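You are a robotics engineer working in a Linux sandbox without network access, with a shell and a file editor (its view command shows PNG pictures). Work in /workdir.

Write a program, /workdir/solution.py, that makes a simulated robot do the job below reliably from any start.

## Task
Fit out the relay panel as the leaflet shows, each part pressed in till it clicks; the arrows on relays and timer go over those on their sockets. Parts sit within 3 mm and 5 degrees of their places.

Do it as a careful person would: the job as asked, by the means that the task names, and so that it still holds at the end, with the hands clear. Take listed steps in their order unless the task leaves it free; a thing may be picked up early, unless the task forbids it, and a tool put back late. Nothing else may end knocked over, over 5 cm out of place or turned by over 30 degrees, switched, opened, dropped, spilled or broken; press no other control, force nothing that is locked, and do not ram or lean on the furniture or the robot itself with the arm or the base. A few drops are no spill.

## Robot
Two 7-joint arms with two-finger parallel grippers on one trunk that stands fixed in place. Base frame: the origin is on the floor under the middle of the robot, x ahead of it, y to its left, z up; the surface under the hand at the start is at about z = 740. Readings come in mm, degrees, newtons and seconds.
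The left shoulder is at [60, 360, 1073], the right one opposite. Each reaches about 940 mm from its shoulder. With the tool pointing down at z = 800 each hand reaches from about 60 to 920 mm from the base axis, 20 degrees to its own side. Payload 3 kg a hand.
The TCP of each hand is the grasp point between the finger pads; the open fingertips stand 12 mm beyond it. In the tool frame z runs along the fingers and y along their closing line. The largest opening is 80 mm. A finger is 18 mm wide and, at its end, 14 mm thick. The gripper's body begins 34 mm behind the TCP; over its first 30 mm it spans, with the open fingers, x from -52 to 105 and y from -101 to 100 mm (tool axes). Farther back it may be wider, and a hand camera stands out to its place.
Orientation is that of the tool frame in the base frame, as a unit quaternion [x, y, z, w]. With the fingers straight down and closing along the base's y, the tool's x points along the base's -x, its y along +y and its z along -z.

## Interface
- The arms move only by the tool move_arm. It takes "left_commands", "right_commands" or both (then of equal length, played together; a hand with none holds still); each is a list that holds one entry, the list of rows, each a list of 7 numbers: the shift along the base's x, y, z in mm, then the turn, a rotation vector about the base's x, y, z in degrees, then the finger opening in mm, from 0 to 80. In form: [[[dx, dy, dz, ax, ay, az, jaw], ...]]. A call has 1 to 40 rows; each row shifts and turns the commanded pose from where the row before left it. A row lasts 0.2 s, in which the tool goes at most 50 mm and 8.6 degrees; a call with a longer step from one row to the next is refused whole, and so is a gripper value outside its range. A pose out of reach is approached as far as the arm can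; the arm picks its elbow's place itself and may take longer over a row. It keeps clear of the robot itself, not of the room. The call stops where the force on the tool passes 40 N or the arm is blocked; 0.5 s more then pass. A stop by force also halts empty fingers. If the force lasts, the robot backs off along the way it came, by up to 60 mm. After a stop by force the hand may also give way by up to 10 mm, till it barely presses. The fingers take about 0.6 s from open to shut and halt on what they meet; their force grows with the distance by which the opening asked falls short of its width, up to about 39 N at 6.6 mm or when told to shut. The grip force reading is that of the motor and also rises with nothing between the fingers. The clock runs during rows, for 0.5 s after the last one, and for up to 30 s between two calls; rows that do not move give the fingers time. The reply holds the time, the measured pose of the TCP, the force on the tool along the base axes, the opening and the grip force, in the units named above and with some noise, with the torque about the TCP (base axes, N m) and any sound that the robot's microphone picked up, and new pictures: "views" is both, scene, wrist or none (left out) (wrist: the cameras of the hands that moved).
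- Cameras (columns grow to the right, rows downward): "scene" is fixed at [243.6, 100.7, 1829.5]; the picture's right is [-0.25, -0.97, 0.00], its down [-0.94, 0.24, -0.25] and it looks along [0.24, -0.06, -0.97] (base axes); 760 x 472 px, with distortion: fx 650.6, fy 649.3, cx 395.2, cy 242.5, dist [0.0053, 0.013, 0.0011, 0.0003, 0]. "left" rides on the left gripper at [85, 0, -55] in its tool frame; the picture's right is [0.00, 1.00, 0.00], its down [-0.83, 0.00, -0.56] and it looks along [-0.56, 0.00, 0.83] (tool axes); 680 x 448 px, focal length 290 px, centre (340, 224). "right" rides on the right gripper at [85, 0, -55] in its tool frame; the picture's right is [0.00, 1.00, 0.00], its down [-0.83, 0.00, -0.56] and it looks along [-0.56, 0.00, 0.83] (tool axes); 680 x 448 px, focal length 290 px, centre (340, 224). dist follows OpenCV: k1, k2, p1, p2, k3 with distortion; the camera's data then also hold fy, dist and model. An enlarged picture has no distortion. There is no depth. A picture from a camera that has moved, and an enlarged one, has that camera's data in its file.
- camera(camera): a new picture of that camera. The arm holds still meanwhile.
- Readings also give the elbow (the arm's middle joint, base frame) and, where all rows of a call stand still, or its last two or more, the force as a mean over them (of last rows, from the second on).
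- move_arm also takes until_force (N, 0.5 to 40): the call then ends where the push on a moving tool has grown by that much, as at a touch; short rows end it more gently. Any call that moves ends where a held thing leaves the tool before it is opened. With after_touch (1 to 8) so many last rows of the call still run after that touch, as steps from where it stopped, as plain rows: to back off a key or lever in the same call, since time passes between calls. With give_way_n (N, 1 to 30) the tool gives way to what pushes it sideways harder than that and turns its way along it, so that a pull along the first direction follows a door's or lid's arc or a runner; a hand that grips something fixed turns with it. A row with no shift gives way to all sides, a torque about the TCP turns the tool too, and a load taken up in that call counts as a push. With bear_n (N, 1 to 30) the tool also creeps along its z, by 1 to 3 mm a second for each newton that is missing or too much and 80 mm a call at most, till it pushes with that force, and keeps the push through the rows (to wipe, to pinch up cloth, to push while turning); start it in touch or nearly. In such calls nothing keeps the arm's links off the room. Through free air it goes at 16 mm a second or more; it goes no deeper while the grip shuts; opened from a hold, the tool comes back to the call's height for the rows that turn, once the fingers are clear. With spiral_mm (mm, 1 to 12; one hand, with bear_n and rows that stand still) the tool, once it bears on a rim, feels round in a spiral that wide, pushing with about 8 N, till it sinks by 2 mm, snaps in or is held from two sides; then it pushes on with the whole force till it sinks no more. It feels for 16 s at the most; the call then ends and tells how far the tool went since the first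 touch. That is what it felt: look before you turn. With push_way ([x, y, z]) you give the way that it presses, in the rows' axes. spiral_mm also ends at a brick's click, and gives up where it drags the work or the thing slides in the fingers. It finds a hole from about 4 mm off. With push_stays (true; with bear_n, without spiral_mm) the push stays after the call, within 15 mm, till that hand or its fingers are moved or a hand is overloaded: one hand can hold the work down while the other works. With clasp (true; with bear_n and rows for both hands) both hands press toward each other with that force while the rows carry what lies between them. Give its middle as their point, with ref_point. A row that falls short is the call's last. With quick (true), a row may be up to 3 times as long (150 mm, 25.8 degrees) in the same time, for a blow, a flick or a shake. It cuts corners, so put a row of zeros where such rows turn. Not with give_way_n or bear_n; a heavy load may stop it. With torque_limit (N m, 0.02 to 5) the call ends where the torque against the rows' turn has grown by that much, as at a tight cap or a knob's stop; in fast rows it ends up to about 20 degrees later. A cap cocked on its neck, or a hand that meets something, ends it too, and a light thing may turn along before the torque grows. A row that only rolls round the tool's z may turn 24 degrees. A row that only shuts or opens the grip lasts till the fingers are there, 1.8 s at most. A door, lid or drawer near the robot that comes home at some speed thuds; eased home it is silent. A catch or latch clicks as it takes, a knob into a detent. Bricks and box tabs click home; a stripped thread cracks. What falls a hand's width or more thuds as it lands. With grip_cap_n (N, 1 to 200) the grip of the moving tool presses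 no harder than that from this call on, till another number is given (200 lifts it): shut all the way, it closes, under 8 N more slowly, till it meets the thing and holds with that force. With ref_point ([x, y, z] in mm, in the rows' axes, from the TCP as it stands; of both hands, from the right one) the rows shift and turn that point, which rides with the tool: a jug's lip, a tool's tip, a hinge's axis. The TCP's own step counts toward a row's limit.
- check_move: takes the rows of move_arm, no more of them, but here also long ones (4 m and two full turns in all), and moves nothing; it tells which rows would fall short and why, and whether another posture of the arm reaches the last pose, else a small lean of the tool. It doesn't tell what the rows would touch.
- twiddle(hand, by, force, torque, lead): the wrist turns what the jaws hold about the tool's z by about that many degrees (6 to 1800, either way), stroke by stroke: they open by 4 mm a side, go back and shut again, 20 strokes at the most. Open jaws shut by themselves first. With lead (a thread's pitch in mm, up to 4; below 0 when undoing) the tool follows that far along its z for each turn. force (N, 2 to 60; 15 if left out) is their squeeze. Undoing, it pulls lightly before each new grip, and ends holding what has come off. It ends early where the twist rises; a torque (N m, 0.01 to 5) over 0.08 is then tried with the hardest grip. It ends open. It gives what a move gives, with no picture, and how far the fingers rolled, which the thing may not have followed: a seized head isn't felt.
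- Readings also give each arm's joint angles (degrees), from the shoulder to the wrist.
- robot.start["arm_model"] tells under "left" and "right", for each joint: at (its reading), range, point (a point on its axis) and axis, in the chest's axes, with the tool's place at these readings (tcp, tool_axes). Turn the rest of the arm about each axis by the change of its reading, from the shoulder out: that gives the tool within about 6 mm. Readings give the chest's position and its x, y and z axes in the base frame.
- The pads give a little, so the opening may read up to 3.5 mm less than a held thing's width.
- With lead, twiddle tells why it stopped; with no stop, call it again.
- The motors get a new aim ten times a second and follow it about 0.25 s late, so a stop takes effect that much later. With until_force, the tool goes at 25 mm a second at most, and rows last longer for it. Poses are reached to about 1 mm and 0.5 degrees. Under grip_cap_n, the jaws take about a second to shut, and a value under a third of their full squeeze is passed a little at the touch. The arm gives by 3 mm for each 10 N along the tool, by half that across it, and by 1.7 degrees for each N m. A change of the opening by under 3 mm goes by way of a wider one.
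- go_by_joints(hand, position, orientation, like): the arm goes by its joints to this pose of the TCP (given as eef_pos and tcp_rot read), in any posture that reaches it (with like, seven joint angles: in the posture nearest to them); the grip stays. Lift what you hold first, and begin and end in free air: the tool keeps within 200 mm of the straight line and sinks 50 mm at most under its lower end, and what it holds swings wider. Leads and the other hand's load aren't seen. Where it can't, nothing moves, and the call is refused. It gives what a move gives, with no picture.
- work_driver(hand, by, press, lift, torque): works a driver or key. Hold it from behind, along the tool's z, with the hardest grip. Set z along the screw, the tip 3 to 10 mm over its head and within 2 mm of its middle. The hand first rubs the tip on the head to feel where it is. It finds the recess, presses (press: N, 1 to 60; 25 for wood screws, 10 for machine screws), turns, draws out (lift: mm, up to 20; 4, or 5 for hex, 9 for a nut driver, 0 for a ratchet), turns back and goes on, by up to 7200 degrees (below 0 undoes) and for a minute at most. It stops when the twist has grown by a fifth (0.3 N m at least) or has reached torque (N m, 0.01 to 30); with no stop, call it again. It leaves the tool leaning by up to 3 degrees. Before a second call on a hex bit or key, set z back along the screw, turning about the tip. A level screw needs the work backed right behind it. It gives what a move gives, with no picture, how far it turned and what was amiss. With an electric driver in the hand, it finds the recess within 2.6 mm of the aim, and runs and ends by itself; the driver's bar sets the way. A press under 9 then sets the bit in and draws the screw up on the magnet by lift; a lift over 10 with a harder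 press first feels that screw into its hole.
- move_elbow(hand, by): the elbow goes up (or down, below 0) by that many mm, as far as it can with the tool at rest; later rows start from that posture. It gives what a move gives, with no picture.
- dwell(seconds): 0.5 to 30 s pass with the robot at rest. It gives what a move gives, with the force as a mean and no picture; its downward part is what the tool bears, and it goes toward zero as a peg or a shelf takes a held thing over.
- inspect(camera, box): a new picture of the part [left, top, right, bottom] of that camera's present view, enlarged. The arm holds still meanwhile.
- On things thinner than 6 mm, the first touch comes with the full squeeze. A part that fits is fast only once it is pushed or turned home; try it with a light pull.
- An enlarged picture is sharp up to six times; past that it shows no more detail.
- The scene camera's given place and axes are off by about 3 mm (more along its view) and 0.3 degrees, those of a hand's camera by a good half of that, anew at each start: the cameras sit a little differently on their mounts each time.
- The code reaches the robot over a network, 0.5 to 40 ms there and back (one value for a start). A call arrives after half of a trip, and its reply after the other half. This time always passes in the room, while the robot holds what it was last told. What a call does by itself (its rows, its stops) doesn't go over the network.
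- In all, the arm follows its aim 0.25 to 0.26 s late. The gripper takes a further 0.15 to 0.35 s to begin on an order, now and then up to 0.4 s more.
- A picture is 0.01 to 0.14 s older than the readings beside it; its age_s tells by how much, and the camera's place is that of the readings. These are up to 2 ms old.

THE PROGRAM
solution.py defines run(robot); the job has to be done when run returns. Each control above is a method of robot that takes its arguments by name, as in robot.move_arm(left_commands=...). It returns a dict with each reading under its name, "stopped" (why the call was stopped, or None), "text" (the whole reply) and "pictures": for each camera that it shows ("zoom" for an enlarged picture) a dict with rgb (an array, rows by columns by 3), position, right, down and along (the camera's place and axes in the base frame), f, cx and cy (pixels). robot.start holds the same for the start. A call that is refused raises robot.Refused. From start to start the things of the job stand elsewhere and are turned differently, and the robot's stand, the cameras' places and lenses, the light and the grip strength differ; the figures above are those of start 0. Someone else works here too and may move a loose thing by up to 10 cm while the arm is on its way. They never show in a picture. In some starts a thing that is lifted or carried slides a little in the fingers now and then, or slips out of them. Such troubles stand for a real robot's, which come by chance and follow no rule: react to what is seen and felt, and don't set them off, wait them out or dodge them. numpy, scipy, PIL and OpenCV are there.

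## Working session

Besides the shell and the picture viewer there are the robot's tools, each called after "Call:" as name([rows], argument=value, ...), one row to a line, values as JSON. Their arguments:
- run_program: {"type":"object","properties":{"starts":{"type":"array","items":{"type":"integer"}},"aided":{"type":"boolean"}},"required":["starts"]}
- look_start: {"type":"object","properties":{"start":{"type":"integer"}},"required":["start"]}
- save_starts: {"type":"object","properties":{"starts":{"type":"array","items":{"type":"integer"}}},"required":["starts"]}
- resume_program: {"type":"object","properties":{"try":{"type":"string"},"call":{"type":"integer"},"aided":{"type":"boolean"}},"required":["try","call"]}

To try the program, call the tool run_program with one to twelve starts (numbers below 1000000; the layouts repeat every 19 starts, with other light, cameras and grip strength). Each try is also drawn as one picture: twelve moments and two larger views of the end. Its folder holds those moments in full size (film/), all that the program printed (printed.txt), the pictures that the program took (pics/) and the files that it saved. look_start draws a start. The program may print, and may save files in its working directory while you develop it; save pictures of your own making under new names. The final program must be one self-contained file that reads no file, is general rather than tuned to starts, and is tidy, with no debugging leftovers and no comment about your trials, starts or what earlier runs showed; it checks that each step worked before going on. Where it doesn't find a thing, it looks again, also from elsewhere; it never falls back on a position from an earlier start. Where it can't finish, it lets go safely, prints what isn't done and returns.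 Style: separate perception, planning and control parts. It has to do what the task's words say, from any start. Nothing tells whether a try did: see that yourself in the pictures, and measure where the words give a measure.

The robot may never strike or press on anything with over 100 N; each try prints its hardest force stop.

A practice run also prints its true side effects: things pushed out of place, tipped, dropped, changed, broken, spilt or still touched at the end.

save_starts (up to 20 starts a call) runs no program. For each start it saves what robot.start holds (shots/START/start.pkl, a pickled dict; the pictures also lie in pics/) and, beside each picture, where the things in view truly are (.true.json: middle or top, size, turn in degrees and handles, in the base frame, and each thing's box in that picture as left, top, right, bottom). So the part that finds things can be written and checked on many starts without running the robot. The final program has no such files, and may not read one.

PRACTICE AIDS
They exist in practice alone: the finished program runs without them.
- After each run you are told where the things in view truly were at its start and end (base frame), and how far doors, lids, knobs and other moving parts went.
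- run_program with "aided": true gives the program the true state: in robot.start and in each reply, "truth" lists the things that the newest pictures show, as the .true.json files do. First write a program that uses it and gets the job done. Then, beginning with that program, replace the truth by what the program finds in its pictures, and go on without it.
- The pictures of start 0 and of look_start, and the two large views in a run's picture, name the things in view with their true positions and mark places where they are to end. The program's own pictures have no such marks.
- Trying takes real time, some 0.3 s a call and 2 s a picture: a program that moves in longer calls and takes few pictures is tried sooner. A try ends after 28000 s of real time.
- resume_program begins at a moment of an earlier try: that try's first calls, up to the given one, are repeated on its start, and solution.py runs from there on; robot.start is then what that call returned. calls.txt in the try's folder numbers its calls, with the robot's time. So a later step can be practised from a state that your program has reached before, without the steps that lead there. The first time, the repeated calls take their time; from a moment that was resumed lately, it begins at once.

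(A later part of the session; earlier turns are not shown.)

```bash
cd /workdir; cat src/p0_head.py src/p1_geometry.py src/p2a_shapes.py src/p2b_things.py
```

```text
"""Fits out the relay panel: fuses, cover, relays, timer and plugs, in the leaflet's order.

Lengths are in mm, angles in degrees, forces in newtons. A pose is a 4 x 4 matrix.
The parts of this file: geometry, models of the things, perception, planning, control, the job.
"""
import functools
import itertools
from dataclasses import dataclass, field

import cv2
import numpy as np
from scipy.spatial.transform import Rotation


class Trouble(Exception):
    """A step did not work out."""
# ======================================================================================
# Geometry
# ======================================================================================

X, Y, Z = np.eye(3)


def shift(x=0.0, y=0.0, z=0.0):
    pose = np.eye(4)
    pose[:3, 3] = x, y, z
    return pose


def turn(axis, degrees=1.0):
    """The pose turned by the rotation vector axis * degrees."""
    pose = np.eye(4)
    pose[:3, :3] = Rotation.from_rotvec(np.multiply(axis, degrees), degrees=True).as_matrix()
    return pose


def inverse(pose):
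    return np.linalg.inv(pose)


def carry(pose, points):
    return np.asarray(points) @ pose[:3, :3].T + pose[:3, 3]


def unit(vectors):
    return vectors / (np.linalg.norm(vectors, axis=-1, keepdims=True) + 1e-12)


def dot(a, b):
    return np.sum(a * b, axis=-1)


def angle_between(a, b):
    return np.degrees(np.arccos(np.clip(dot(unit(a), unit(b)), -1, 1)))


def wrap(degrees):
    return (degrees + 180.0) % 360.0 - 180.0


def heading(vector):
    return np.degrees(np.arctan2(vector[1], vector[0]))


def step_between(a, b):
    """Shift and rotation vector, in base axes, that take pose a to pose b."""
    rotation = Rotation.from_matrix(b[:3, :3] @ a[:3, :3].T)
    return np.r_[b[:3, 3] - a[:3, 3], rotation.as_rotvec(degrees=True)]


def stepped(pose, step):
    """The pose shifted, and turned about its own origin, by a step in base axes."""
    result = turn(step[3:]) @ pose
    result[:3, 3] = pose[:3, 3] + step[:3]
    return result


def gap_between(a, b):
    """Distance and angle between two poses."""
    step = step_between(a, b)
    return np.linalg.norm(step[:3]), np.linalg.norm(step[3:])


def placed(pose, position):
    return shift(*(position - pose[:3, 3])) @ pose


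def levelled(pose):
    """The pose turned the least way that makes one of its axes vertical."""
    k = np.argmax(np.abs(pose[2, :3]))
    up = pose[:3, k] * np.sign(pose[2, k])
    return stepped(pose, np.r_[0, 0, 0, unit(np.cross(up, Z)) * angle_between(up, Z)])


def grid(*ranges):
    return np.stack(np.meshgrid(*ranges, indexing="ij"), -1).reshape(-1, len(ranges))
# ======================================================================================
# Models: solids, their edges and their colours
# ======================================================================================

LABELS = UNKNOWN, MAT, WOOD, BROWN, DARK, GREY, WHITE, RED, ORANGE, AMBER, BLUE, GREEN = range(12)


def paint(scores, other=-0.4):
    """How much each colour label speaks for or against a surface."""
    scores = {UNKNOWN: 0.0, MAT: -1.0, WOOD: -1.0, **scores}
    return np.array([scores.get(label, other) for label in LABELS], np.float32)


def rectangle(half_x, half_y, radius=0.0):
    """Outline, anticlockwise, with rounded corners."""
    arc = np.radians([0, 30, 60, 90] if radius else [45])
    signs = [(1, 1), (-1, 1), (-1, -1), (1, -1)]
    return np.array([[sx * (half_x - radius) + radius * np.cos(a + k * np.pi / 2),
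                      sy * (half_y - radius) + radius * np.sin(a + k * np.pi / 2)]
                     for k, (sx, sy) in enumerate(signs) for a in arc])


def circle(radius, sides=24):
    angles = np.arange(sides) * 2 * np.pi / sides
    return radius * np.c_[np.cos(angles), np.sin(angles)] / np.cos(np.pi / sides) ** 0.5


def keyed(half_x, half_y, chamfer):
    """Outline of a plug's nose or header: a rectangle with its two front corners cut off."""
    side = [[half_x - chamfer, -half_y], [half_x, chamfer - half_y], [half_x, half_y]]
    return np.r_[side, np.multiply(side[::-1], [-1, 1])]


class Prism:
    """A convex outline drawn out along the z of its frame; of no height, it is a printed mark."""

    def __init__(self, outline, heights, frame=np.eye(4), colour=None):
        self.outline, self.heights, self.frame, self.colour = outline, heights, frame, colour
        count = len(outline)
        following = np.roll(np.arange(count), -1)
        bottom, top = (carry(frame, np.c_[outline, np.full(count, z)]) for z in heights)
        up = np.tile(frame[:3, 2], (count, 1))
        sides = unit(np.cross(top[following] - top, up))
        self.solid = heights[1] > heights[0]
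        self.corners = np.r_[bottom, top]
        self.middle = self.corners.mean(axis=0)
        self.radius = np.linalg.norm(self.corners - self.middle, axis=1).max()
        self.normals = np.r_[sides, up[:1], -up[:1]]
        self.offsets = np.sum(self.normals * np.r_[top, top[:1], bottom[:1]], axis=1)
        # An edge is its start, its end, and the normals of the faces to its left and right.
        self.edges = np.stack([top, top[following], up, sides if self.solid else up], 1)
        if self.solid:
            self.edges = np.r_[self.edges,
                               np.stack([bottom, bottom[following], sides, -up], 1),
                               np.stack([bottom, top, np.roll(sides, 1, 0), sides], 1)]

    def holds(self, points, margin=0.0):
        return np.all(points @ self.normals.T < self.offsets + margin, axis=-1)

    def patches(self, spacing):
        """Points spread over the surface, each with its normal scaled by the area it stands for."""
        def spread(low, high, least=1):
            count = max(least, round((high - low) / spacing))
            return low + (np.arange(count) + 0.5) * (high - low) / count

        low, high = self.heights
        cap = grid(*map(spread, self.outline.min(axis=0), self.outline.max(axis=0)))
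        cap = cap[self.holds(carry(self.frame, np.c_[cap, np.full(len(cap), high)]), 0.01)]
        area = cv2.contourArea(self.outline.astype(np.float32)) / len(cap) * self.frame[:3, 2]
        points, normals = [np.c_[cap, np.full(len(cap), high)]], [np.tile(area, (len(cap), 1))]
        if self.solid:
            ring = np.r_[self.outline, self.outline[:1]]
            way = np.r_[0, np.cumsum(np.linalg.norm(np.diff(ring, axis=0), axis=1))]
            along, z = grid(spread(0, way[-1], 8), spread(low, high)).T
            points += [np.c_[cap, np.full(len(cap), low)],
                       np.c_[np.interp(along, way, ring[:, 0]), np.interp(along, way, ring[:, 1]), z]]
            normals += [-normals[0],
                        self.normals[np.searchsorted(way, along) - 1] * way[-1] * (high - low) / len(z)]
        return carry(self.frame, np.concatenate(points)), np.concatenate(normals)


def block(x, y, z, colour=None):
    """A box from its ranges along the three axes."""
    return Prism(rectangle(np.ptp(x) / 2, np.ptp(y) / 2), z, shift(np.mean(x), np.mean(y)), colour)


def centred(half_x, half_y, z, x=0.0, y=0.0, colour=None):
    return Prism(rectangle(half_x, half_y), z, shift(x, y), colour)


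def mark(outline, frame, colour=None):
    return Prism(outline, (0.0, 0.0), frame, colour)


class Coat:
    """The coloured patches of the outside of some prisms."""

    def __init__(self, prisms, spacing):
        points, normals, colours = [], [], []
        for prism in prisms:
            if prism.colour is not None:
                spots, areas = prism.patches(spacing)
                covers = [p for p in prisms if p is not prism and p.colour is not None
                          and (prism.solid and (p.solid or p.heights == (0.0, 0.0)))]
                bare = ~np.any([p.holds(spots + 0.05 * unit(areas), 0.0 if p.solid else 0.1)
                                for p in covers] + [np.zeros(len(spots))], axis=0)
                points.append(spots[bare])
                normals.append(areas[bare])
                colours.append(np.tile(prism.colour, (bare.sum(), 1)))
        self.points, self.normals, self.colours = (
            np.concatenate(values).astype(np.float32) for values in (points, normals, colours))


class Shape:
    """The edges of some prisms, sampled for fitting to pictures."""

    def __init__(self, prisms, spacing):
        self.solids = [prism for prism in prisms if prism.solid]
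        edges = np.concatenate([prism.edges for prism in prisms])
        spans = edges[:, 1] - edges[:, 0]
        lengths = np.linalg.norm(spans, axis=1)
        counts = np.maximum(1, np.round(lengths / spacing)).astype(int)
        self.edge = np.repeat(np.arange(len(edges)), counts)
        fraction = np.concatenate([(np.arange(n) + 0.5) / n for n in counts])
        self.points = edges[self.edge, 0] + fraction[:, None] * spans[self.edge]
        self.tangents = unit(spans)[self.edge]
        self.weights = (lengths / counts / spacing)[self.edge]
        self.left, self.right = edges[self.edge, 2], edges[self.edge, 3]
        fold = np.sum(self.left * self.right, axis=1)
        self.sharp = (fold < 0.75) | (fold > 0.9999)

    def seen_from(self, eye):
        """Which samples show as edges to an eye at this point of the shape's frame."""
        rays = unit(eye - self.points)
        left, right = np.sum(rays * self.left, axis=1), np.sum(rays * self.right, axis=1)
        outline = (left > 0) != (right > 0)
        shown = outline | (self.sharp & (np.minimum(left, right) > 0.15))
        shown[shown] = ~hidden(self.solids, self.points[shown], eye)
        return shown


def passage(solid, origins, directions):
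    """Where rays enter and leave a convex solid, as multiples of their directions."""
    slope = solid.normals @ directions.T + 1e-9
    crossing = (solid.offsets[:, None] - solid.normals @ origins.T) / slope
    return (np.where(slope < 0, crossing, -np.inf).max(axis=0),
            np.where(slope > 0, crossing, np.inf).min(axis=0))


def hidden(solids, points, eye):
    """Which points have a solid between them and the eye."""
    result = np.zeros(len(points), bool)
    rays, distances = unit(points - eye), np.linalg.norm(points - eye, axis=1)
    for solid in solids:
        toward = solid.middle - eye
        near = np.flatnonzero(toward @ toward - (rays @ toward) ** 2 < solid.radius ** 2)
        if len(near):
            enter, leave = passage(solid, eye[None], rays[near])
            result[near] |= np.minimum(leave, distances[near]) - np.maximum(enter, 0) > 0.8
    return result
# ======================================================================================
# Models: the things of the job and the gripper
# ======================================================================================

TABLE = 740.0

PALE = paint({WHITE: 1, GREY: 0.6, DARK: -0.7})
BLACK = paint({DARK: 1, GREY: 0.2, BROWN: 0.2})
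METAL = paint({WHITE: 0.7, GREY: 0.7, DARK: 0, BROWN: 0, WOOD: -0.4, MAT: -0.6})
SMOKE = paint({GREY: 1, WHITE: 0.5, DARK: 0.3, BROWN: 0.1, WOOD: -0.6})
PRINT = paint({WHITE: 1, GREY: 0.8, WOOD: -0.3}, other=0.3)
TIMBER = paint({WOOD: 1}, other=0.0)
BRASS = paint({AMBER: 1, ORANGE: 1, BROWN: 0.5, WOOD: 0.3, RED: 0.1})
RED_BAND = paint({RED: 4, ORANGE: 0, MAT: -2, WOOD: -2}, other=-1.5)
AMBER_CASE = paint({AMBER: 1, ORANGE: 0.4, BROWN: 0.3, WOOD: -0.5, DARK: -0.2, GREY: -0.2})
BLUE_CASE = paint({BLUE: 1})
GREEN_CASE = paint({GREEN: 1})
ORANGE_CASE = paint({ORANGE: 1, AMBER: 0.1, RED: 0.1})

ALONG_X, FACING_FRONT = turn(Y, 90), turn(X, 90)
UPRIGHT = np.eye(4)
HALF_TURNS = [UPRIGHT, turn(Z, 180)]
QUARTER_TURNS = [turn(Z, 90 * k) for k in range(4)]
ANY_FACE_DOWN = [UPRIGHT] + [turn(X, 90) @ quarter for quarter in QUARTER_TURNS] + [turn(X, 180)]


@dataclass
class Hold:
    """A way for the fingers to take a part."""

    across: np.ndarray  # the line along which they close
    width: float
    spots: list  # where the pads may bear, the best first
    setbacks: tuple  # how far behind such a spot the TCP may be, the best first
    cost: float = 0.0


@dataclass(eq=False)
class Kind:
    """What is known of a sort of thing. Arrows and screws face the -y of its frame."""

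    name: str
    prisms: list  # as it looks
    key: np.ndarray  # the colour to look for
    grain: float  # spacing of its coloured patches
    bulk: list = None  # the room that it takes
    rests: list = field(default_factory=lambda: [UPRIGHT])
    lookalikes: list = field(default_factory=lambda: [UPRIGHT])  # turns that keep its outline
    symmetries: list = field(default_factory=lambda: [UPRIGHT])  # turns that change nothing
    holds: list = ()
    entry: float = 0.0  # the way from its first touch to its seat
    flat: bool = False  # other things may lie on it
    yaws: range = range(0, 360, 15)  # the turns to try in a search

    def __post_init__(self):
        self.bulk = self.bulk or [prism for prism in self.prisms if prism.solid]
        self.corners = np.concatenate([solid.corners for solid in self.bulk])
        self.radius = np.linalg.norm(self.corners, axis=1).max()
        self.skin = np.concatenate([self.corners] + [solid.patches(self.grain)[0] for solid in self.bulk])
        self.coat = Coat(self.prisms, self.grain)
        self.shape = Shape(self.prisms, np.clip(self.grain / 4, 1.5, 6.0))
        self.liked = (self.coat.colours > 0).any(axis=0)

    def height_at_rest(self, pose):
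        """How far its origin lies above its lowest point."""
        return -np.min(self.corners @ pose[2, :3])


@dataclass(eq=False)
class Thing:
    kind: Kind
    pose: np.ndarray

    @property
    def position(self):
        return self.pose[:3, 3]

    def top_at(self, places):
        """The height of its upper surface over some places; minus infinity beside it."""
        back = inverse(self.pose)
        origins = carry(back, np.c_[places[:, :2], np.zeros(len(places))])
        tops = np.full(len(places), -np.inf)
        for solid in self.kind.bulk:
            offsets = origins - solid.middle
            near = np.flatnonzero(np.sum(offsets ** 2, axis=1) - (offsets @ back[:3, 2]) ** 2 < solid.radius ** 2)
            enter, leave = passage(solid, origins[near], back[None, :3, 2])
            tops[near] = np.maximum(tops[near], np.where(enter < leave, leave, -np.inf))
        return tops


def arrow(z):
    return mark(np.array([[0, -16.3], [4.1, -11], [-4.1, -11]]), shift(z=z), PALE)


def make_fuse():
    pieces = [(7.05, (-25.4, -14.6), METAL), (6.85, (-14.6, -3.1), PALE), (6.85, (-3.1, 3.1), RED_BAND),
              (6.85, (3.1, 14.6), PALE), (7.05, (14.6, 25.4), METAL)]
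    along = [(x, 0, 0) for x in (0, 4, -4, 10, -10, 15, -15, 20, -20)]
    return Kind("fuse", [Prism(circle(r), x, ALONG_X, colour) for r, x, colour in pieces], RED_BAND, 4.0,
                bulk=[Prism(circle(7.1, 12), (-25.5, 25.5), ALONG_X)], symmetries=HALF_TURNS,
                holds=[Hold(Y, 13.7, along, (6.5, 8.5, 10.0)), Hold(X, 51.0, [(0, 0, 0)], (6.5, 10.0))],
                entry=7.0)


def make_cover():
    prisms = [centred(36.9, 51.9, (-25.4, 8.7), colour=SMOKE),
              Prism(rectangle(6.8, 21.9, 2), (8.7, 25.5), colour=3 * BLACK)]
    return Kind("fuse cover", prisms, SMOKE, 12.0, lookalikes=QUARTER_TURNS[:2], symmetries=HALF_TURNS,
                holds=[Hold(X, 13.6, [(0, y, 17) for y in (0, 8, -8)], (5.0, 7.0, 9.0))], entry=6.5)


def make_plug_in(name, colour, foot, top, extras):
    """A relay or the timer: a square case on a black base with eight pins."""
    base = foot + 13.4
    case = [Prism(rectangle(16.9, 16.9, 2), (base + 5.2, top), colour=colour),
            Prism(rectangle(16.8, 16.8, 2), (base, base + 5.2), colour=BLACK)]
    bulk = [centred(17, 17, (base, top)), Prism(circle(10, 8), (foot, base))]
    spots = [(0, 0, top - depth) for depth in (14, 20, 28)]
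    holds = [Hold(axis, 34.0, spots, (4.0, 10.0)) for axis in (X, Y)]
    holds.append(Hold(Z, -2 * foot, [(0, 0, 0)], (2.0, 6.0), 6.0))
    return Kind(name, case + [arrow(top)] + extras, colour, 7.0, bulk + [e for e in extras if e.solid],
                ANY_FACE_DOWN, QUARTER_TURNS + [shift(z=base + top) @ turn(X, 180)], holds=holds, entry=13.5)


def make_plug(name, colour, poles):
    half = 3.8 * poles + 0.85
    places = 7.6 * (np.arange(poles) - (poles - 1) / 2)
    prisms = [centred(half, 7.45, (-5.4, 14.5), colour=colour),
              Prism(keyed(half - 1.8, 4.5, 3.5), (-14.3, -5.4), colour=colour)]
    hole = paint({DARK: 1, GREY: 1, WHITE: 0.3, MAT: 0, WOOD: 0}, other=0.0)
    prisms += [mark(rectangle(2.5, 3, 1), shift(x, 1.5, 14.5), hole) for x in places]
    prisms += [mark(circle(2.4, 12), shift(x, -7.45, 5) @ FACING_FRONT, hole) for x in places]
    turns = [turn(Y, 90 * k) @ half_turn for k in range(4) for half_turn in HALF_TURNS]
    return Kind(name, prisms, colour, 4.5, rests=ANY_FACE_DOWN, lookalikes=turns, entry=9.5,
                holds=[Hold(Y, 15.0, [(0, 0, 6)], (7.0, 9.0, 11.0)),
                       Hold(X, 2 * half, [(0, 0, 6), (0, 0, 2)], (7.0, 9.0, 11.0)),
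                       Hold(X, 2 * half, [(0, 0, 3.5)], (14.0, 15.5), 8.0)])


FUSE, COVER = make_fuse(), make_cover()
RELAY = make_plug_in("relay", AMBER_CASE, -31.4, 31.5,
                     [mark(rectangle(12.2, 7.1), shift(0, 3.9, 31.5), PALE)])
TIMER = make_plug_in("timer", BLUE_CASE, -33.7, 29.5,
                     [mark(circle(11.5), shift(0, 3, 29.5), PALE),
                      Prism(circle(6.5), (29.5, 33.6), shift(0, 3), BLACK)])
GREEN_PLUG = make_plug("green plug", GREEN_CASE, 4)
ORANGE_PLUG = make_plug("orange plug", ORANGE_CASE, 3)


@dataclass(eq=False)
class Slot:
    """Where a part belongs, in the panel's frame."""

    name: str
    kind: Kind
    seat: np.ndarray


LEAFLET_STEPS = [
    [Slot(f"{row} fuse", FUSE, shift(-96, y, 33)) for row, y in [("middle", 0), ("back", 33), ("front", -33)]],
    [Slot("fuse cover", COVER, shift(-96, 0, 39.3))],
    [Slot(f"relay {name}", RELAY, shift(x, y, 47))
     for name, x, y in [("K1", -10, 34), ("K2", 54, 34), ("K3", -10, -34)]],
    [Slot("timer", TIMER, shift(54, -34, 49.3))],
    [Slot("green plug X1", GREEN_PLUG, shift(116, 30, 28.3)),
     Slot("orange plug X2", ORANGE_PLUG, shift(116, -30, 28.3))]]
SLOTS = [slot for step in LEAFLET_STEPS for slot in step]


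def make_panel():
    solids = [Prism(rectangle(145, 75, 3), (0, 8), colour=PALE),
              centred(37.7, 52.7, (8, 14), -96, 0, BLACK), centred(33.5, 48.4, (14, 19.7), -96, 0, BLACK)]
    details, room = [], []
    for y, side in itertools.product((-33, 0, 33), (-1, 1)):
        details += [centred(4.6, 1.1, (19.7, 37.8), -96 + 20 * side, y + cheek) for cheek in (-9.1, 9.1)]
        details.append(centred(1.1, 4.7, (19.7, 36), -96 + 27.6 * side, y))
        room.append(centred(6.8, 10.2, (19.7, 38), -96 + 22 * side, y, BRASS))
    for x, y in itertools.product((-10, 54), (-34, 34)):
        colour = PALE if x > 0 > y else BLACK
        solids += [centred(22.8, 28, (8, 15.3), x, y, colour), Prism(circle(16), (15.3, 29), shift(x, y), colour)]
        details += [mark(circle(1.8, 8), shift(x, y, 29) @ turn(Z, 22.5 + 45 * k) @ shift(8.8)) for k in range(8)]
        details += [mark(rectangle(4, 4.2), shift(x + dx, y + dy, 17.3))
                    for dx in (-16.5, -5.5, 5.5, 16.5) for dy in (-22.6, 22.6)]
        room += [centred(22.8, 5.5, (15.3, 21), x, y + dy, METAL) for dy in (-22.6, 22.6)]
    for y, half, colour in [(30, 16.9, 3 * GREEN_CASE), (-30, 13.1, 3 * ORANGE_CASE)]:
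        solids += [centred(half + 5.7, 8.3, (8, 13), 116, y, colour),
                   Prism(keyed(half, 7.2, 4.4), (13, 23), shift(116, y), colour)]
        details.append(mark(keyed(half - 1.7, 5.5, 3.6), shift(116, y, 23)))
    wires = paint({RED: 1, ORANGE: 1, AMBER: 1, BROWN: 1, DARK: 1})
    room += [centred(8, 56, (8, 12.5), x, 0, wires) for x in (-46, 22, 88)]
    return Kind("panel", solids + details, METAL, 12.0, solids + room, lookalikes=HALF_TURNS, flat=True)


def make_board(name, holders):
    return Kind(name, [centred(100, 115, (0, 10), colour=TIMBER)] + holders, TIMBER, 14.0,
                lookalikes=QUARTER_TURNS, flat=True)


PANEL = make_panel()
BOARDS = [
    make_board("fuse board", [centred(5, 11, (10, 21), x, y) for x in (32, 72) for y in (57, -5, -67)]),
    make_board("relay board",
               [Prism(circle(16.5), (10, 24), shift(x, y)) for x, y in [(-62, 60), (-62, -10), (-62, -78), (8, 50)]]
               + [Prism(rectangle(half, 8.5), (10, 19.5), shift(30, y) @ turn(Z, yaw))
                  for half, y, yaw in [(18.3, -15.5, -9), (14.5, -75.3, 15)]])]
LEAFLET = Kind("leaflet", [Prism(np.array([[-96.5, 0], [96.5, 0], [96.5, 265]]), (-210, 210),
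                                 turn(Z, 90) @ turn(X, 90), PRINT)], PRINT, 22.0, yaws=range(-160, -10, 10))


def finger_blocks(opening, closed=None):
    """Pad, shank and root of both fingers in the tool's frame, and the room they close through."""
    outer, inner = opening / 2, (opening if closed is None else closed) / 2
    return [block((-half, half), sorted([side * (inner + near), side * (outer + far)]), z)
            for side in (1, -1)
            for half, near, far, z in [(9, 0, 14, (-8, 12)), (10, 7, 20, (-15, -8)),
                                       (11, 10, 26, (-36, -15))]]


GRIPPER_BODY = [
    centred(19, 101, (-60, -35)), centred(28, 60, (-105, -35)), centred(26, 101, (-105, -60)),
    block((-52.5, -27), (-16, 16), (-84, -47.5)),
    Prism(np.array([[28, -100], [88, -86], [108, -72], [91, -51.5], [28, -80]]), (-15, 15), turn(X, 90)),
    Prism(circle(85, 12), (-140, -112)), Prism(circle(55, 12), (-270, -140))]
```

```bash
cd /workdir; cat src/p3a_view.py src/p3b_search.py src/p3c_edges.py
```

```text
# ======================================================================================
# Perception: pictures
# ======================================================================================

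HAND_CAMERA = np.array([[0.0, -0.8267, -0.5626, 85.0],
                        [1.0, 0.0, 0.0, 0.0],
                        [0.0, -0.5626, 0.8267, -55.0],
                        [0.0, 0.0, 0.0, 1.0]])

# Each hue as a stretch in the plane of log(red / green) and log(blue / green), less the mat's.
HUES = {MAT: [(0, 0), (0.08, 0.02)], GREY: [(0.24, 0.14), (0.33, 0.06)],
        WOOD: [(0.39, -0.08), (0.42, -0.13)], RED: [(0.75, 0.06), (1.6, 0.05)],
        ORANGE: [(0.76, -0.25), (1.05, -0.95)], AMBER: [(0.5, -0.32), (0.75, -1.6)],
        BLUE: [(0.1, 0.42), (-0.4, 0.75)], GREEN: [(-0.2, -0.3), (-1.1, -0.6)]}
HUE_STEP, HUE_CELLS = 0.02, 200


def hue_chart():
    """The nearest hue for each cell of that plane."""
    steps = (np.arange(HUE_CELLS) - HUE_CELLS // 2 + 0.5) * HUE_STEP
    cells, distances = grid(steps, steps), []
    for start, end in np.array(list(HUES.values())):
        along = np.clip((cells - start) @ (end - start) / np.sum((end - start) ** 2), 0, 1)
        distances.append(np.linalg.norm(cells - start - along[:, None] * (end - start), axis=1))
    return np.array(list(HUES), np.uint8)[np.argmin(distances, axis=0)].reshape(HUE_CELLS, HUE_CELLS)


HUE_CHART = hue_chart()


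def mat_tone(pictures):
    """The colour of the table's green mat in one camera's pictures, as logarithms."""
    tones = np.log(np.concatenate([p["rgb"][::5, ::5].reshape(-1, 3) for p in pictures]) + 4.0)
    red, green, blue = tones.T
    greenish = tones[(green - red > 0.14) & (green - blue > 0.0) & (green > 3.7)]
    if len(greenish) < 0.02 * len(tones):
        raise Trouble("the table is not in view")
    return np.median(greenish - greenish[:, 1:2], axis=0) + np.median(greenish[:, 1])


def colour_labels(rgb, tone):
    red, green, blue = cv2.split(np.log(cv2.GaussianBlur(rgb, (0, 0), 0.7) + 4) - tone.astype(np.float32))
    rows, columns = (np.clip((channel - green) / HUE_STEP + HUE_CELLS // 2, 0, HUE_CELLS - 1).astype(int)
                     for channel in (red, blue))
    labels = HUE_CHART[rows, columns]
    light = np.maximum(green, np.maximum(red - 0.3, blue - 0.12))
    labels[(labels == GREY) & (light > 0.0)] = WHITE
    labels[(labels == WOOD) & (light < -0.25)] = BROWN
    dull = (labels == GREY) | (labels == BROWN) | (labels == MAT)
    labels[dull & (light < np.where(labels == GREY, -0.8, -1.1)) | (light < -1.7)] = DARK
    return labels


def sample(image, u, v):
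    """Values of an image between its pixels; u and v are arrays of two dimensions."""
    return cv2.remap(image, u.astype(np.float32), v.astype(np.float32), cv2.INTER_LINEAR,
                     borderMode=cv2.BORDER_REPLICATE)


def screened(points, eye, things):
    """Which points lie behind one of the things."""
    result = np.zeros(len(points), bool)
    for thing in things:
        back = inverse(thing.pose)
        result |= hidden(thing.kind.bulk, carry(back, points), carry(back, eye))
    return result


class View:
    """A hand camera's picture, with where the camera and the fingers were."""

    def __init__(self, picture, opening, tone, mount=np.eye(4)):
        rgb = np.asarray(picture["rgb"], np.float32)
        self.size = np.array(rgb.shape[1::-1])
        self.focal = float(picture["f"])
        self.centre = np.array([picture["cx"], picture["cy"]]) - 0.5
        axes = np.array([picture["right"], picture["down"], picture["along"]]).T
        self.nominal = shift(*picture["position"])
        self.nominal[:3, :3] = Rotation.from_matrix(axes).as_matrix()
        self.pose = self.nominal @ mount
        self.tool = self.nominal @ inverse(HAND_CAMERA)
        self.fingers = finger_blocks(opening)
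        self.shades = np.log(cv2.GaussianBlur(rgb, (0, 0), 1.0) + 25)
        self.labels = colour_labels(rgb, tone)
        for solid in self.fingers:
            self.labels[self.silhouette(solid, self.tool, 2.0)] = UNKNOWN
        self.labels[[0, -1]] = self.labels[:, [0, -1]] = UNKNOWN

    @property
    def eye(self):
        return self.pose[:3, 3]

    def project(self, points):
        """Pixels and depths of points of the base frame."""
        local = (points - self.eye) @ self.pose[:3, :3]
        depth = np.maximum(local[..., 2], 1.0)
        return self.centre + self.focal * local[..., :2] / depth[..., None], depth

    def on_table(self, pixels):
        """Where the rays through pixels meet the table's plane."""
        rays = np.c_[(pixels - self.centre) / self.focal, np.ones(len(pixels))] @ self.pose[:3, :3].T
        return self.eye + rays * ((TABLE - self.eye[2]) / np.minimum(rays[:, 2], -1e-3))[:, None]

    def contains(self, pixels, border=0.0):
        return np.all((pixels >= border) & (pixels <= self.size - 1 - border), axis=-1)

    def look_up(self, image, pixels):
        columns, rows = (np.clip(pixels[..., k] + 0.5, 0, self.size[k] - 1).astype(np.int32) for k in (0, 1))
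        return image[rows, columns]

    def silhouette(self, solid, pose, margin):
        """The rows and columns of the pixels that a solid covers, with a margin in mm."""
        pixels, depth = self.project(carry(pose, solid.corners))
        rim = margin * self.focal / max(np.median(depth), 60.0)
        low, high = (np.clip(edge, 0, self.size).astype(int)
                     for edge in (pixels.min(axis=0) - rim, pixels.max(axis=0) + rim + 1))
        canvas = np.zeros((high - low)[::-1], np.uint8)
        if canvas.size:
            hull = cv2.convexHull(np.clip(np.rint(pixels - low), -3e4, 3e4).astype(np.int32))
            cv2.fillConvexPoly(canvas, hull, 1)
            cv2.polylines(canvas, [hull], True, 1, max(1, round(2 * rim)))
        rows, columns = np.nonzero(canvas)
        return rows + low[1], columns + low[0]

    def blocked(self, points, things):
        """Which points lie behind a finger or one of the things."""
        back = inverse(self.tool)
        return hidden(self.fingers, carry(back, points), carry(back, self.eye)) | screened(points, self.eye, things)
# ======================================================================================
# Perception: rough poses from colours
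# ======================================================================================

class Plan:
    """A grid over the table's plane."""

    LOW, HIGH = np.array([150.0, -810.0]), np.array([1200.0, 810.0])

    def __init__(self, cell):
        self.cell = cell
        self.shape = tuple(np.ceil((self.HIGH - self.LOW) / cell).astype(int))

    def index(self, points):
        return tuple(np.clip((points[..., k] - self.LOW[k]) / self.cell + 0.5, 0, self.shape[k] - 1).astype(np.int32)
                     for k in (0, 1))

    def place(self, index):
        return self.LOW + self.cell * np.asarray(index)

    def filled(self, outline):
        canvas = np.zeros(self.shape, np.uint8)
        return cv2.fillConvexPoly(canvas, np.stack(self.index(outline)[::-1], 1), 1)

    def spread(self, view, image, height):
        """An image of a view as it falls on the level plane at this height."""
        corner = np.r_[self.LOW, height] - view.eye
        to_camera = view.pose[:3, :3].T @ np.c_[self.cell * Y, self.cell * X, corner]
        lens = np.array([[view.focal, 0, view.centre[0]], [0, view.focal, view.centre[1]], [0, 0, 1]])
        return cv2.warpPerspective(image, lens @ to_camera, self.shape[::-1], flags=cv2.WARP_INVERSE_MAP)


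SURVEY_PLAN = Plan(3.0)


def table_outline(views):
    """The convex outline of the green mat."""
    green, other = (sum(SURVEY_PLAN.spread(view, test(view.labels).astype(np.float32), TABLE) for view in views)
                    for test in (lambda labels: labels == MAT, lambda labels: labels > MAT))
    mat = cv2.morphologyEx((green > 0.5 * other + 0.5).astype(np.uint8), cv2.MORPH_OPEN, np.ones((5, 5)))
    count, patches, stats, _ = cv2.connectedComponentsWithStats(mat)
    if count < 2:
        raise Trouble("the table is not in view")
    areas = stats[1:, cv2.CC_STAT_AREA]
    cells = np.argwhere(np.isin(patches, 1 + np.flatnonzero(areas > 0.1 * areas.max())))
    return SURVEY_PLAN.place(cv2.convexHull(cells.astype(np.int32))[:, 0])


class Evidence:
    """What some views say of one kind of thing, once the known things are explained away."""

    def __init__(self, kind, views, known, table=None):
        self.kind, self.views, self.known = kind, views, list(known)
        self.table = np.ones(SURVEY_PLAN.shape, np.uint8) if table is None else SURVEY_PLAN.filled(table)
        self.chance = np.random.default_rng(len(views))
        self.labels = [view.labels.copy() for view in views]
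        for view, labels in zip(views, self.labels):
            pixels = grid(*(np.arange(2, size, 4) for size in view.size[::-1]))[:, ::-1]
            beyond = 1 - self.table[SURVEY_PLAN.index(view.on_table(pixels))].reshape(-1, (view.size[0] + 1) // 4)
            beyond = cv2.dilate(cv2.resize(beyond, tuple(view.size)), np.ones((5, 5)))
            labels[beyond > 0] = UNKNOWN
        for thing in known:
            self.explain(thing)

    def explain(self, thing):
        for solid in thing.kind.bulk:
            if not thing.kind.flat:
                covered = np.array(LABELS) > WOOD
                covered[[RED, BLUE, GREEN]] = thing.kind.liked[[RED, BLUE, GREEN]]
            else:
                covered = ((TIMBER if solid.colour is None else solid.colour) > 0) & self.kind.liked
            if covered.any():
                for view, labels in zip(self.views, self.labels):
                    where = view.silhouette(solid, thing.pose, 2.0)
                    labels[where] = np.where(covered[labels[where]], UNKNOWN, labels[where])

    def seed(self, tried):
        """The place, apart from those tried, where the kind's colour gathers most; None if none."""
        heights = np.array([8.0, 20.0, 32.0, 46.0, 62.0] if self.kind.holds else [12.0])
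        blur = 3.0 if self.kind is FUSE else min(0.3 * self.kind.radius, 50.0)
        key = np.maximum(self.kind.key / self.kind.key.max(), -0.3 * (self.kind is not FUSE))
        images = [np.dstack([key[labels], labels != UNKNOWN]).astype(np.float32) for labels in self.labels]
        layers = []
        for height in heights:
            total = sum(SURVEY_PLAN.spread(view, image, TABLE + height) for view, image in zip(self.views, images))
            layers.append(cv2.GaussianBlur(total[..., 0] / (total[..., 1] + 1), (0, 0), blur / SURVEY_PLAN.cell))
        strength = np.max(layers, axis=0) * self.table
        for place in tried:
            cv2.circle(strength, np.array(SURVEY_PLAN.index(place))[::-1], int((15 + 2 * blur) / SURVEY_PLAN.cell), 0, -1)
        if strength.max() < 0.04:
            return None
        peak = np.unravel_index(np.argmax(strength), strength.shape)
        return np.r_[SURVEY_PLAN.place(peak), TABLE + heights[np.argmax([layer[peak] for layer in layers])]]

    def weigh(self, poses):
        """For each pose, the area that agrees with it less the area that does not, and the area seen."""
        coat, poses = self.kind.coat, np.asarray(poses)
        rotations, origins = poses[:, :3, :3], poses[:, :3, 3]
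        patch, lever = np.arange(len(coat.points)), np.sum(coat.normals * coat.points, axis=1)
        agreed, seen = np.zeros(len(poses)), np.zeros(len(poses))
        for view, labels in zip(self.views, self.labels):
            middle, distance = view.project(origins.mean(axis=0))
            if not view.contains(middle, -view.focal * self.kind.radius / distance):
                continue
            eyes = np.einsum("nji,nj->ni", rotations, view.eye - origins).astype(np.float32)
            axes = (view.pose[:3, :3].T @ rotations).astype(np.float32)
            x, y, depth = np.moveaxis(axes @ coat.points.T - axes @ eyes[:, :, None], 1, 0)
            depth = np.maximum(depth, 20)
            found = view.look_up(labels, np.stack([x, y], -1) * (view.focal / depth)[..., None] + view.centre)
            area = np.maximum(eyes @ coat.normals.T - lever, 0) * (found != UNKNOWN) / (x * x + y * y + depth * depth) ** 1.5
            area *= np.sum((origins.mean(axis=0) - view.eye) ** 2)
            agreed += np.sum(area * coat.colours[patch, found], axis=1)
            seen += area @ coat.colours.max(axis=1)
        return agreed, seen

    def shows(self, pose):
        """Whether the views would show enough of the thing at this pose to judge by."""
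        return self.weigh([pose])[1][0] > 0.6 * self.kind.radius ** 2

    def agreement(self, pose):
        """From -1 to 1: how well the colours bear a pose out; near 0 where little of it shows."""
        agreed, seen = self.weigh([pose])
        return agreed[0] / (seen[0] + 0.1 * self.kind.radius ** 2)

    def climb(self, poses, spread, rounds=12, tries=12):
        """The best pose reached from any of these by random steps that shrink."""
        poses = np.array(poses)
        for size in np.geomspace(1.0, 0.12, rounds):
            shape = len(poses), tries, 6
            steps = size * np.array(spread) * self.chance.normal(size=shape) * (self.chance.random(shape) < 0.6)
            steps[:, 0] = 0
            trials = np.repeat(poses[:, None], tries, axis=1)
            turns = Rotation.from_rotvec(steps[..., 3:].reshape(-1, 3), degrees=True).as_matrix()
            trials[..., :3, :3] = turns.reshape(-1, tries, 3, 3) @ trials[..., :3, :3]
            trials[..., :3, 3] += steps[..., :3]
            merits = self.weigh(trials.reshape(-1, 4, 4))[0].reshape(-1, tries)
            order = np.argsort(-merits.max(axis=1))[:max(3, int(0.75 * len(poses)))]
            poses = trials[order, merits[order].argmax(axis=1)]
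        return poses[0]

    def search(self, seed, rest):
        """The pose near a seed that the colours favour for a thing that rests in this way."""
        kind = self.kind
        stride, rise = 0.2 * kind.radius, 4.0 * bool(kind.holds)
        floors = [TABLE, TABLE + 10, TABLE + 25] if kind.holds else [TABLE]
        starts = [shift(*seed[:2], floor + kind.height_at_rest(rest)) @ turn(Z, yaw) @ rest
                  for floor in floors for yaw in kind.yaws]
        middle = self.climb(starts[::5], [stride, stride, rise, 0, 0, 20], 6)[:3, 3]
        starts = np.array([placed(start, middle) for start in starts[:len(kind.yaws)]])
        starts = starts[np.argsort(-self.weigh(starts)[0])[:12]]
        return self.climb(starts, [stride / 2, stride / 2, rise, 0, 0, 8])
# ======================================================================================
# Perception: fine poses from edges
# ======================================================================================

class EdgeMatch:
    """The edges that a view shows near those of a shape at a given pose."""

    CANDIDATES = 4

    def __init__(self, view, shape, pose, reach, others=()):
        self.view = view
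        index = np.flatnonzero(shape.seen_from(carry(inverse(pose), view.eye)))
        points = carry(pose, shape.points[index])
        usable = view.contains(view.project(points)[0], 4) & ~view.blocked(points, others)
        self.index, points = index[usable], points[usable]
        self.points = shape.points[self.index]
        self.pixels, depth = view.project(points)
        self.scale = view.focal / depth
        tangents = view.project(points + shape.tangents[self.index] @ pose[:3, :3].T)[0] - self.pixels
        self.across = unit(tangents) @ [[0, 1], [-1, 0]]
        self.weights = shape.weights[self.index] * np.linalg.norm(tangents, axis=1) / self.scale
        self.offsets = self.strengths = np.zeros((len(points), self.CANDIDATES))
        if len(points):
            self.search(int(np.ceil(reach * np.median(self.scale))) + 3, shape.edge[self.index])

    def search(self, half, edge):
        """Keeps the strongest steps of colour on a line across each sample."""
        line = self.pixels[:, None] + np.arange(-half, half + 1)[:, None] * self.across[:, None]
        profile = sample(self.view.shades, line[..., 0], line[..., 1])
        slope = profile[:, 2:] - profile[:, :-2]
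        same_edge = (edge[1:] == edge[:-1])[:, None, None]
        previous = np.r_[slope[:1], np.where(same_edge, slope[:-1], slope[1:])]
        following = np.r_[np.where(same_edge, slope[1:], slope[:-1]), slope[-1:]]
        step = np.linalg.norm(0.5 * slope + 0.25 * (previous + following), axis=2)
        before, middle, after = step[:, :-2], step[:, 1:-1], step[:, 2:]
        peaks = np.where((middle > before) & (middle >= after), middle, 0)
        places = np.arange(2 - half, half - 1) + 0.5 * (after - before) / np.maximum(
            2 * middle - before - after, 1e-6) * (peaks > 0)
        best = np.argsort(-peaks, axis=1)[:, :self.CANDIDATES]
        peaks = np.take_along_axis(peaks, best, 1)
        self.offsets = np.take_along_axis(places, best, 1)
        self.strengths = peaks ** 2 / (peaks ** 2 + 0.1 ** 2)

    def displacement(self, pose):
        """How far, in pixels, the samples lie across their edges with the shape at this pose."""
        return np.sum((self.view.project(carry(pose, self.points))[0] - self.pixels) * self.across, 1)

    def pull(self, displacement, width):
        """The shift in mm that the picture asks of each sample, and how well it is supported."""
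        misses = self.offsets - displacement[:, None]
        spread = np.maximum(width * self.scale, 0.8)[:, None]
        affinity = self.strengths * np.exp(-0.5 * (misses / spread) ** 2)
        total = affinity.sum(axis=1)
        return (affinity * misses).sum(axis=1) / (total + 1e-9) / self.scale, total / (total + 0.25)


def align(matches, arrange, stiffness, widths, slack=None):
    """Finds the parameters for which the edges agree; arrange(parameters) gives the shape's pose.

    Each parameter is drawn toward slack (zero if left out) with its stiffness.
    """
    count = len(stiffness)
    slack = np.zeros(count) if slack is None else slack
    columns = []
    for nudge in 0.05 * np.eye(count):
        pose = arrange(nudge)
        columns.append([match.displacement(pose) / 0.05 for match in matches])
    jacobians = [np.stack(column, 1) for column in zip(*columns)]
    parameters = np.zeros(count)
    for width in np.repeat(widths, 3):
        normal, right = np.diag(stiffness), stiffness * (slack - parameters)
        for match, jacobian in zip(matches, jacobians):
            wanted, support = match.pull(jacobian @ parameters, width)
            metric = jacobian / match.scale[:, None]
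            weighted = metric * (support * match.weights)[:, None]
            normal, right = normal + weighted.T @ metric, right + weighted.T @ wanted
        parameters = parameters + np.linalg.solve(normal, right)
    return parameters


def edge_support(matches, pose, width=0.4):
    """The share of the shape's visible edges that the pictures confirm."""
    found = sum(np.sum(m.pull(m.displacement(pose), width)[1] * m.weights) for m in matches)
    return found / (0.8 * sum(m.weights.sum() for m in matches) + 1.0)


FREE = np.eye(6)
ON_TABLE = FREE[[0, 1, 5]]


def fit_edges(views, shape, pose, reach=3.0, freedom=FREE, others=(), stiffness=0.02):
    """Refines a pose along the given steps (rows of freedom). Gives it and its edge support."""
    start = pose
    while True:
        matches = [EdgeMatch(view, shape, pose, 1.5 * reach, others) for view in views]
        widths = np.maximum(reach * np.array([0.6, 0.42, 0.3]), 0.25)
        slack = np.linalg.pinv(freedom.T) @ step_between(pose, start)
        change = align(matches, lambda p, pose=pose: stepped(pose, p @ freedom),
                       np.full(len(freedom), stiffness), widths, slack)
        pose = stepped(pose, change @ freedom)
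        if reach < 1.0:
            return pose, edge_support(matches, pose)
        reach *= 0.5


def fit_mount(views, shape, pose, others=()):
    """Finds how the camera sits on its mount from views of a shape that lies on the table."""
    mount = np.eye(4)
    for reach in (5.0, 3.0, 1.5, 0.8):
        def arrange(parameters, mount=mount, pose=pose):
            for view in views:
                view.pose = view.nominal @ stepped(mount, parameters[:6])
            return stepped(pose, parameters[6:] @ ON_TABLE)

        matches = [EdgeMatch(view, shape, arrange(np.zeros(9)), 1.5 * reach, others) for view in views]
        slack = np.r_[step_between(mount, np.eye(4)), np.zeros(3)]
        change = align(matches, arrange, np.array([0.3] * 3 + [30.0] * 3 + [0.01] * 3),
                       np.maximum(reach * np.array([0.6, 0.42, 0.3]), 0.25), slack)
        mount, pose = stepped(mount, change[:6]), arrange(change)
    return mount, pose, edge_support(matches, pose)
```

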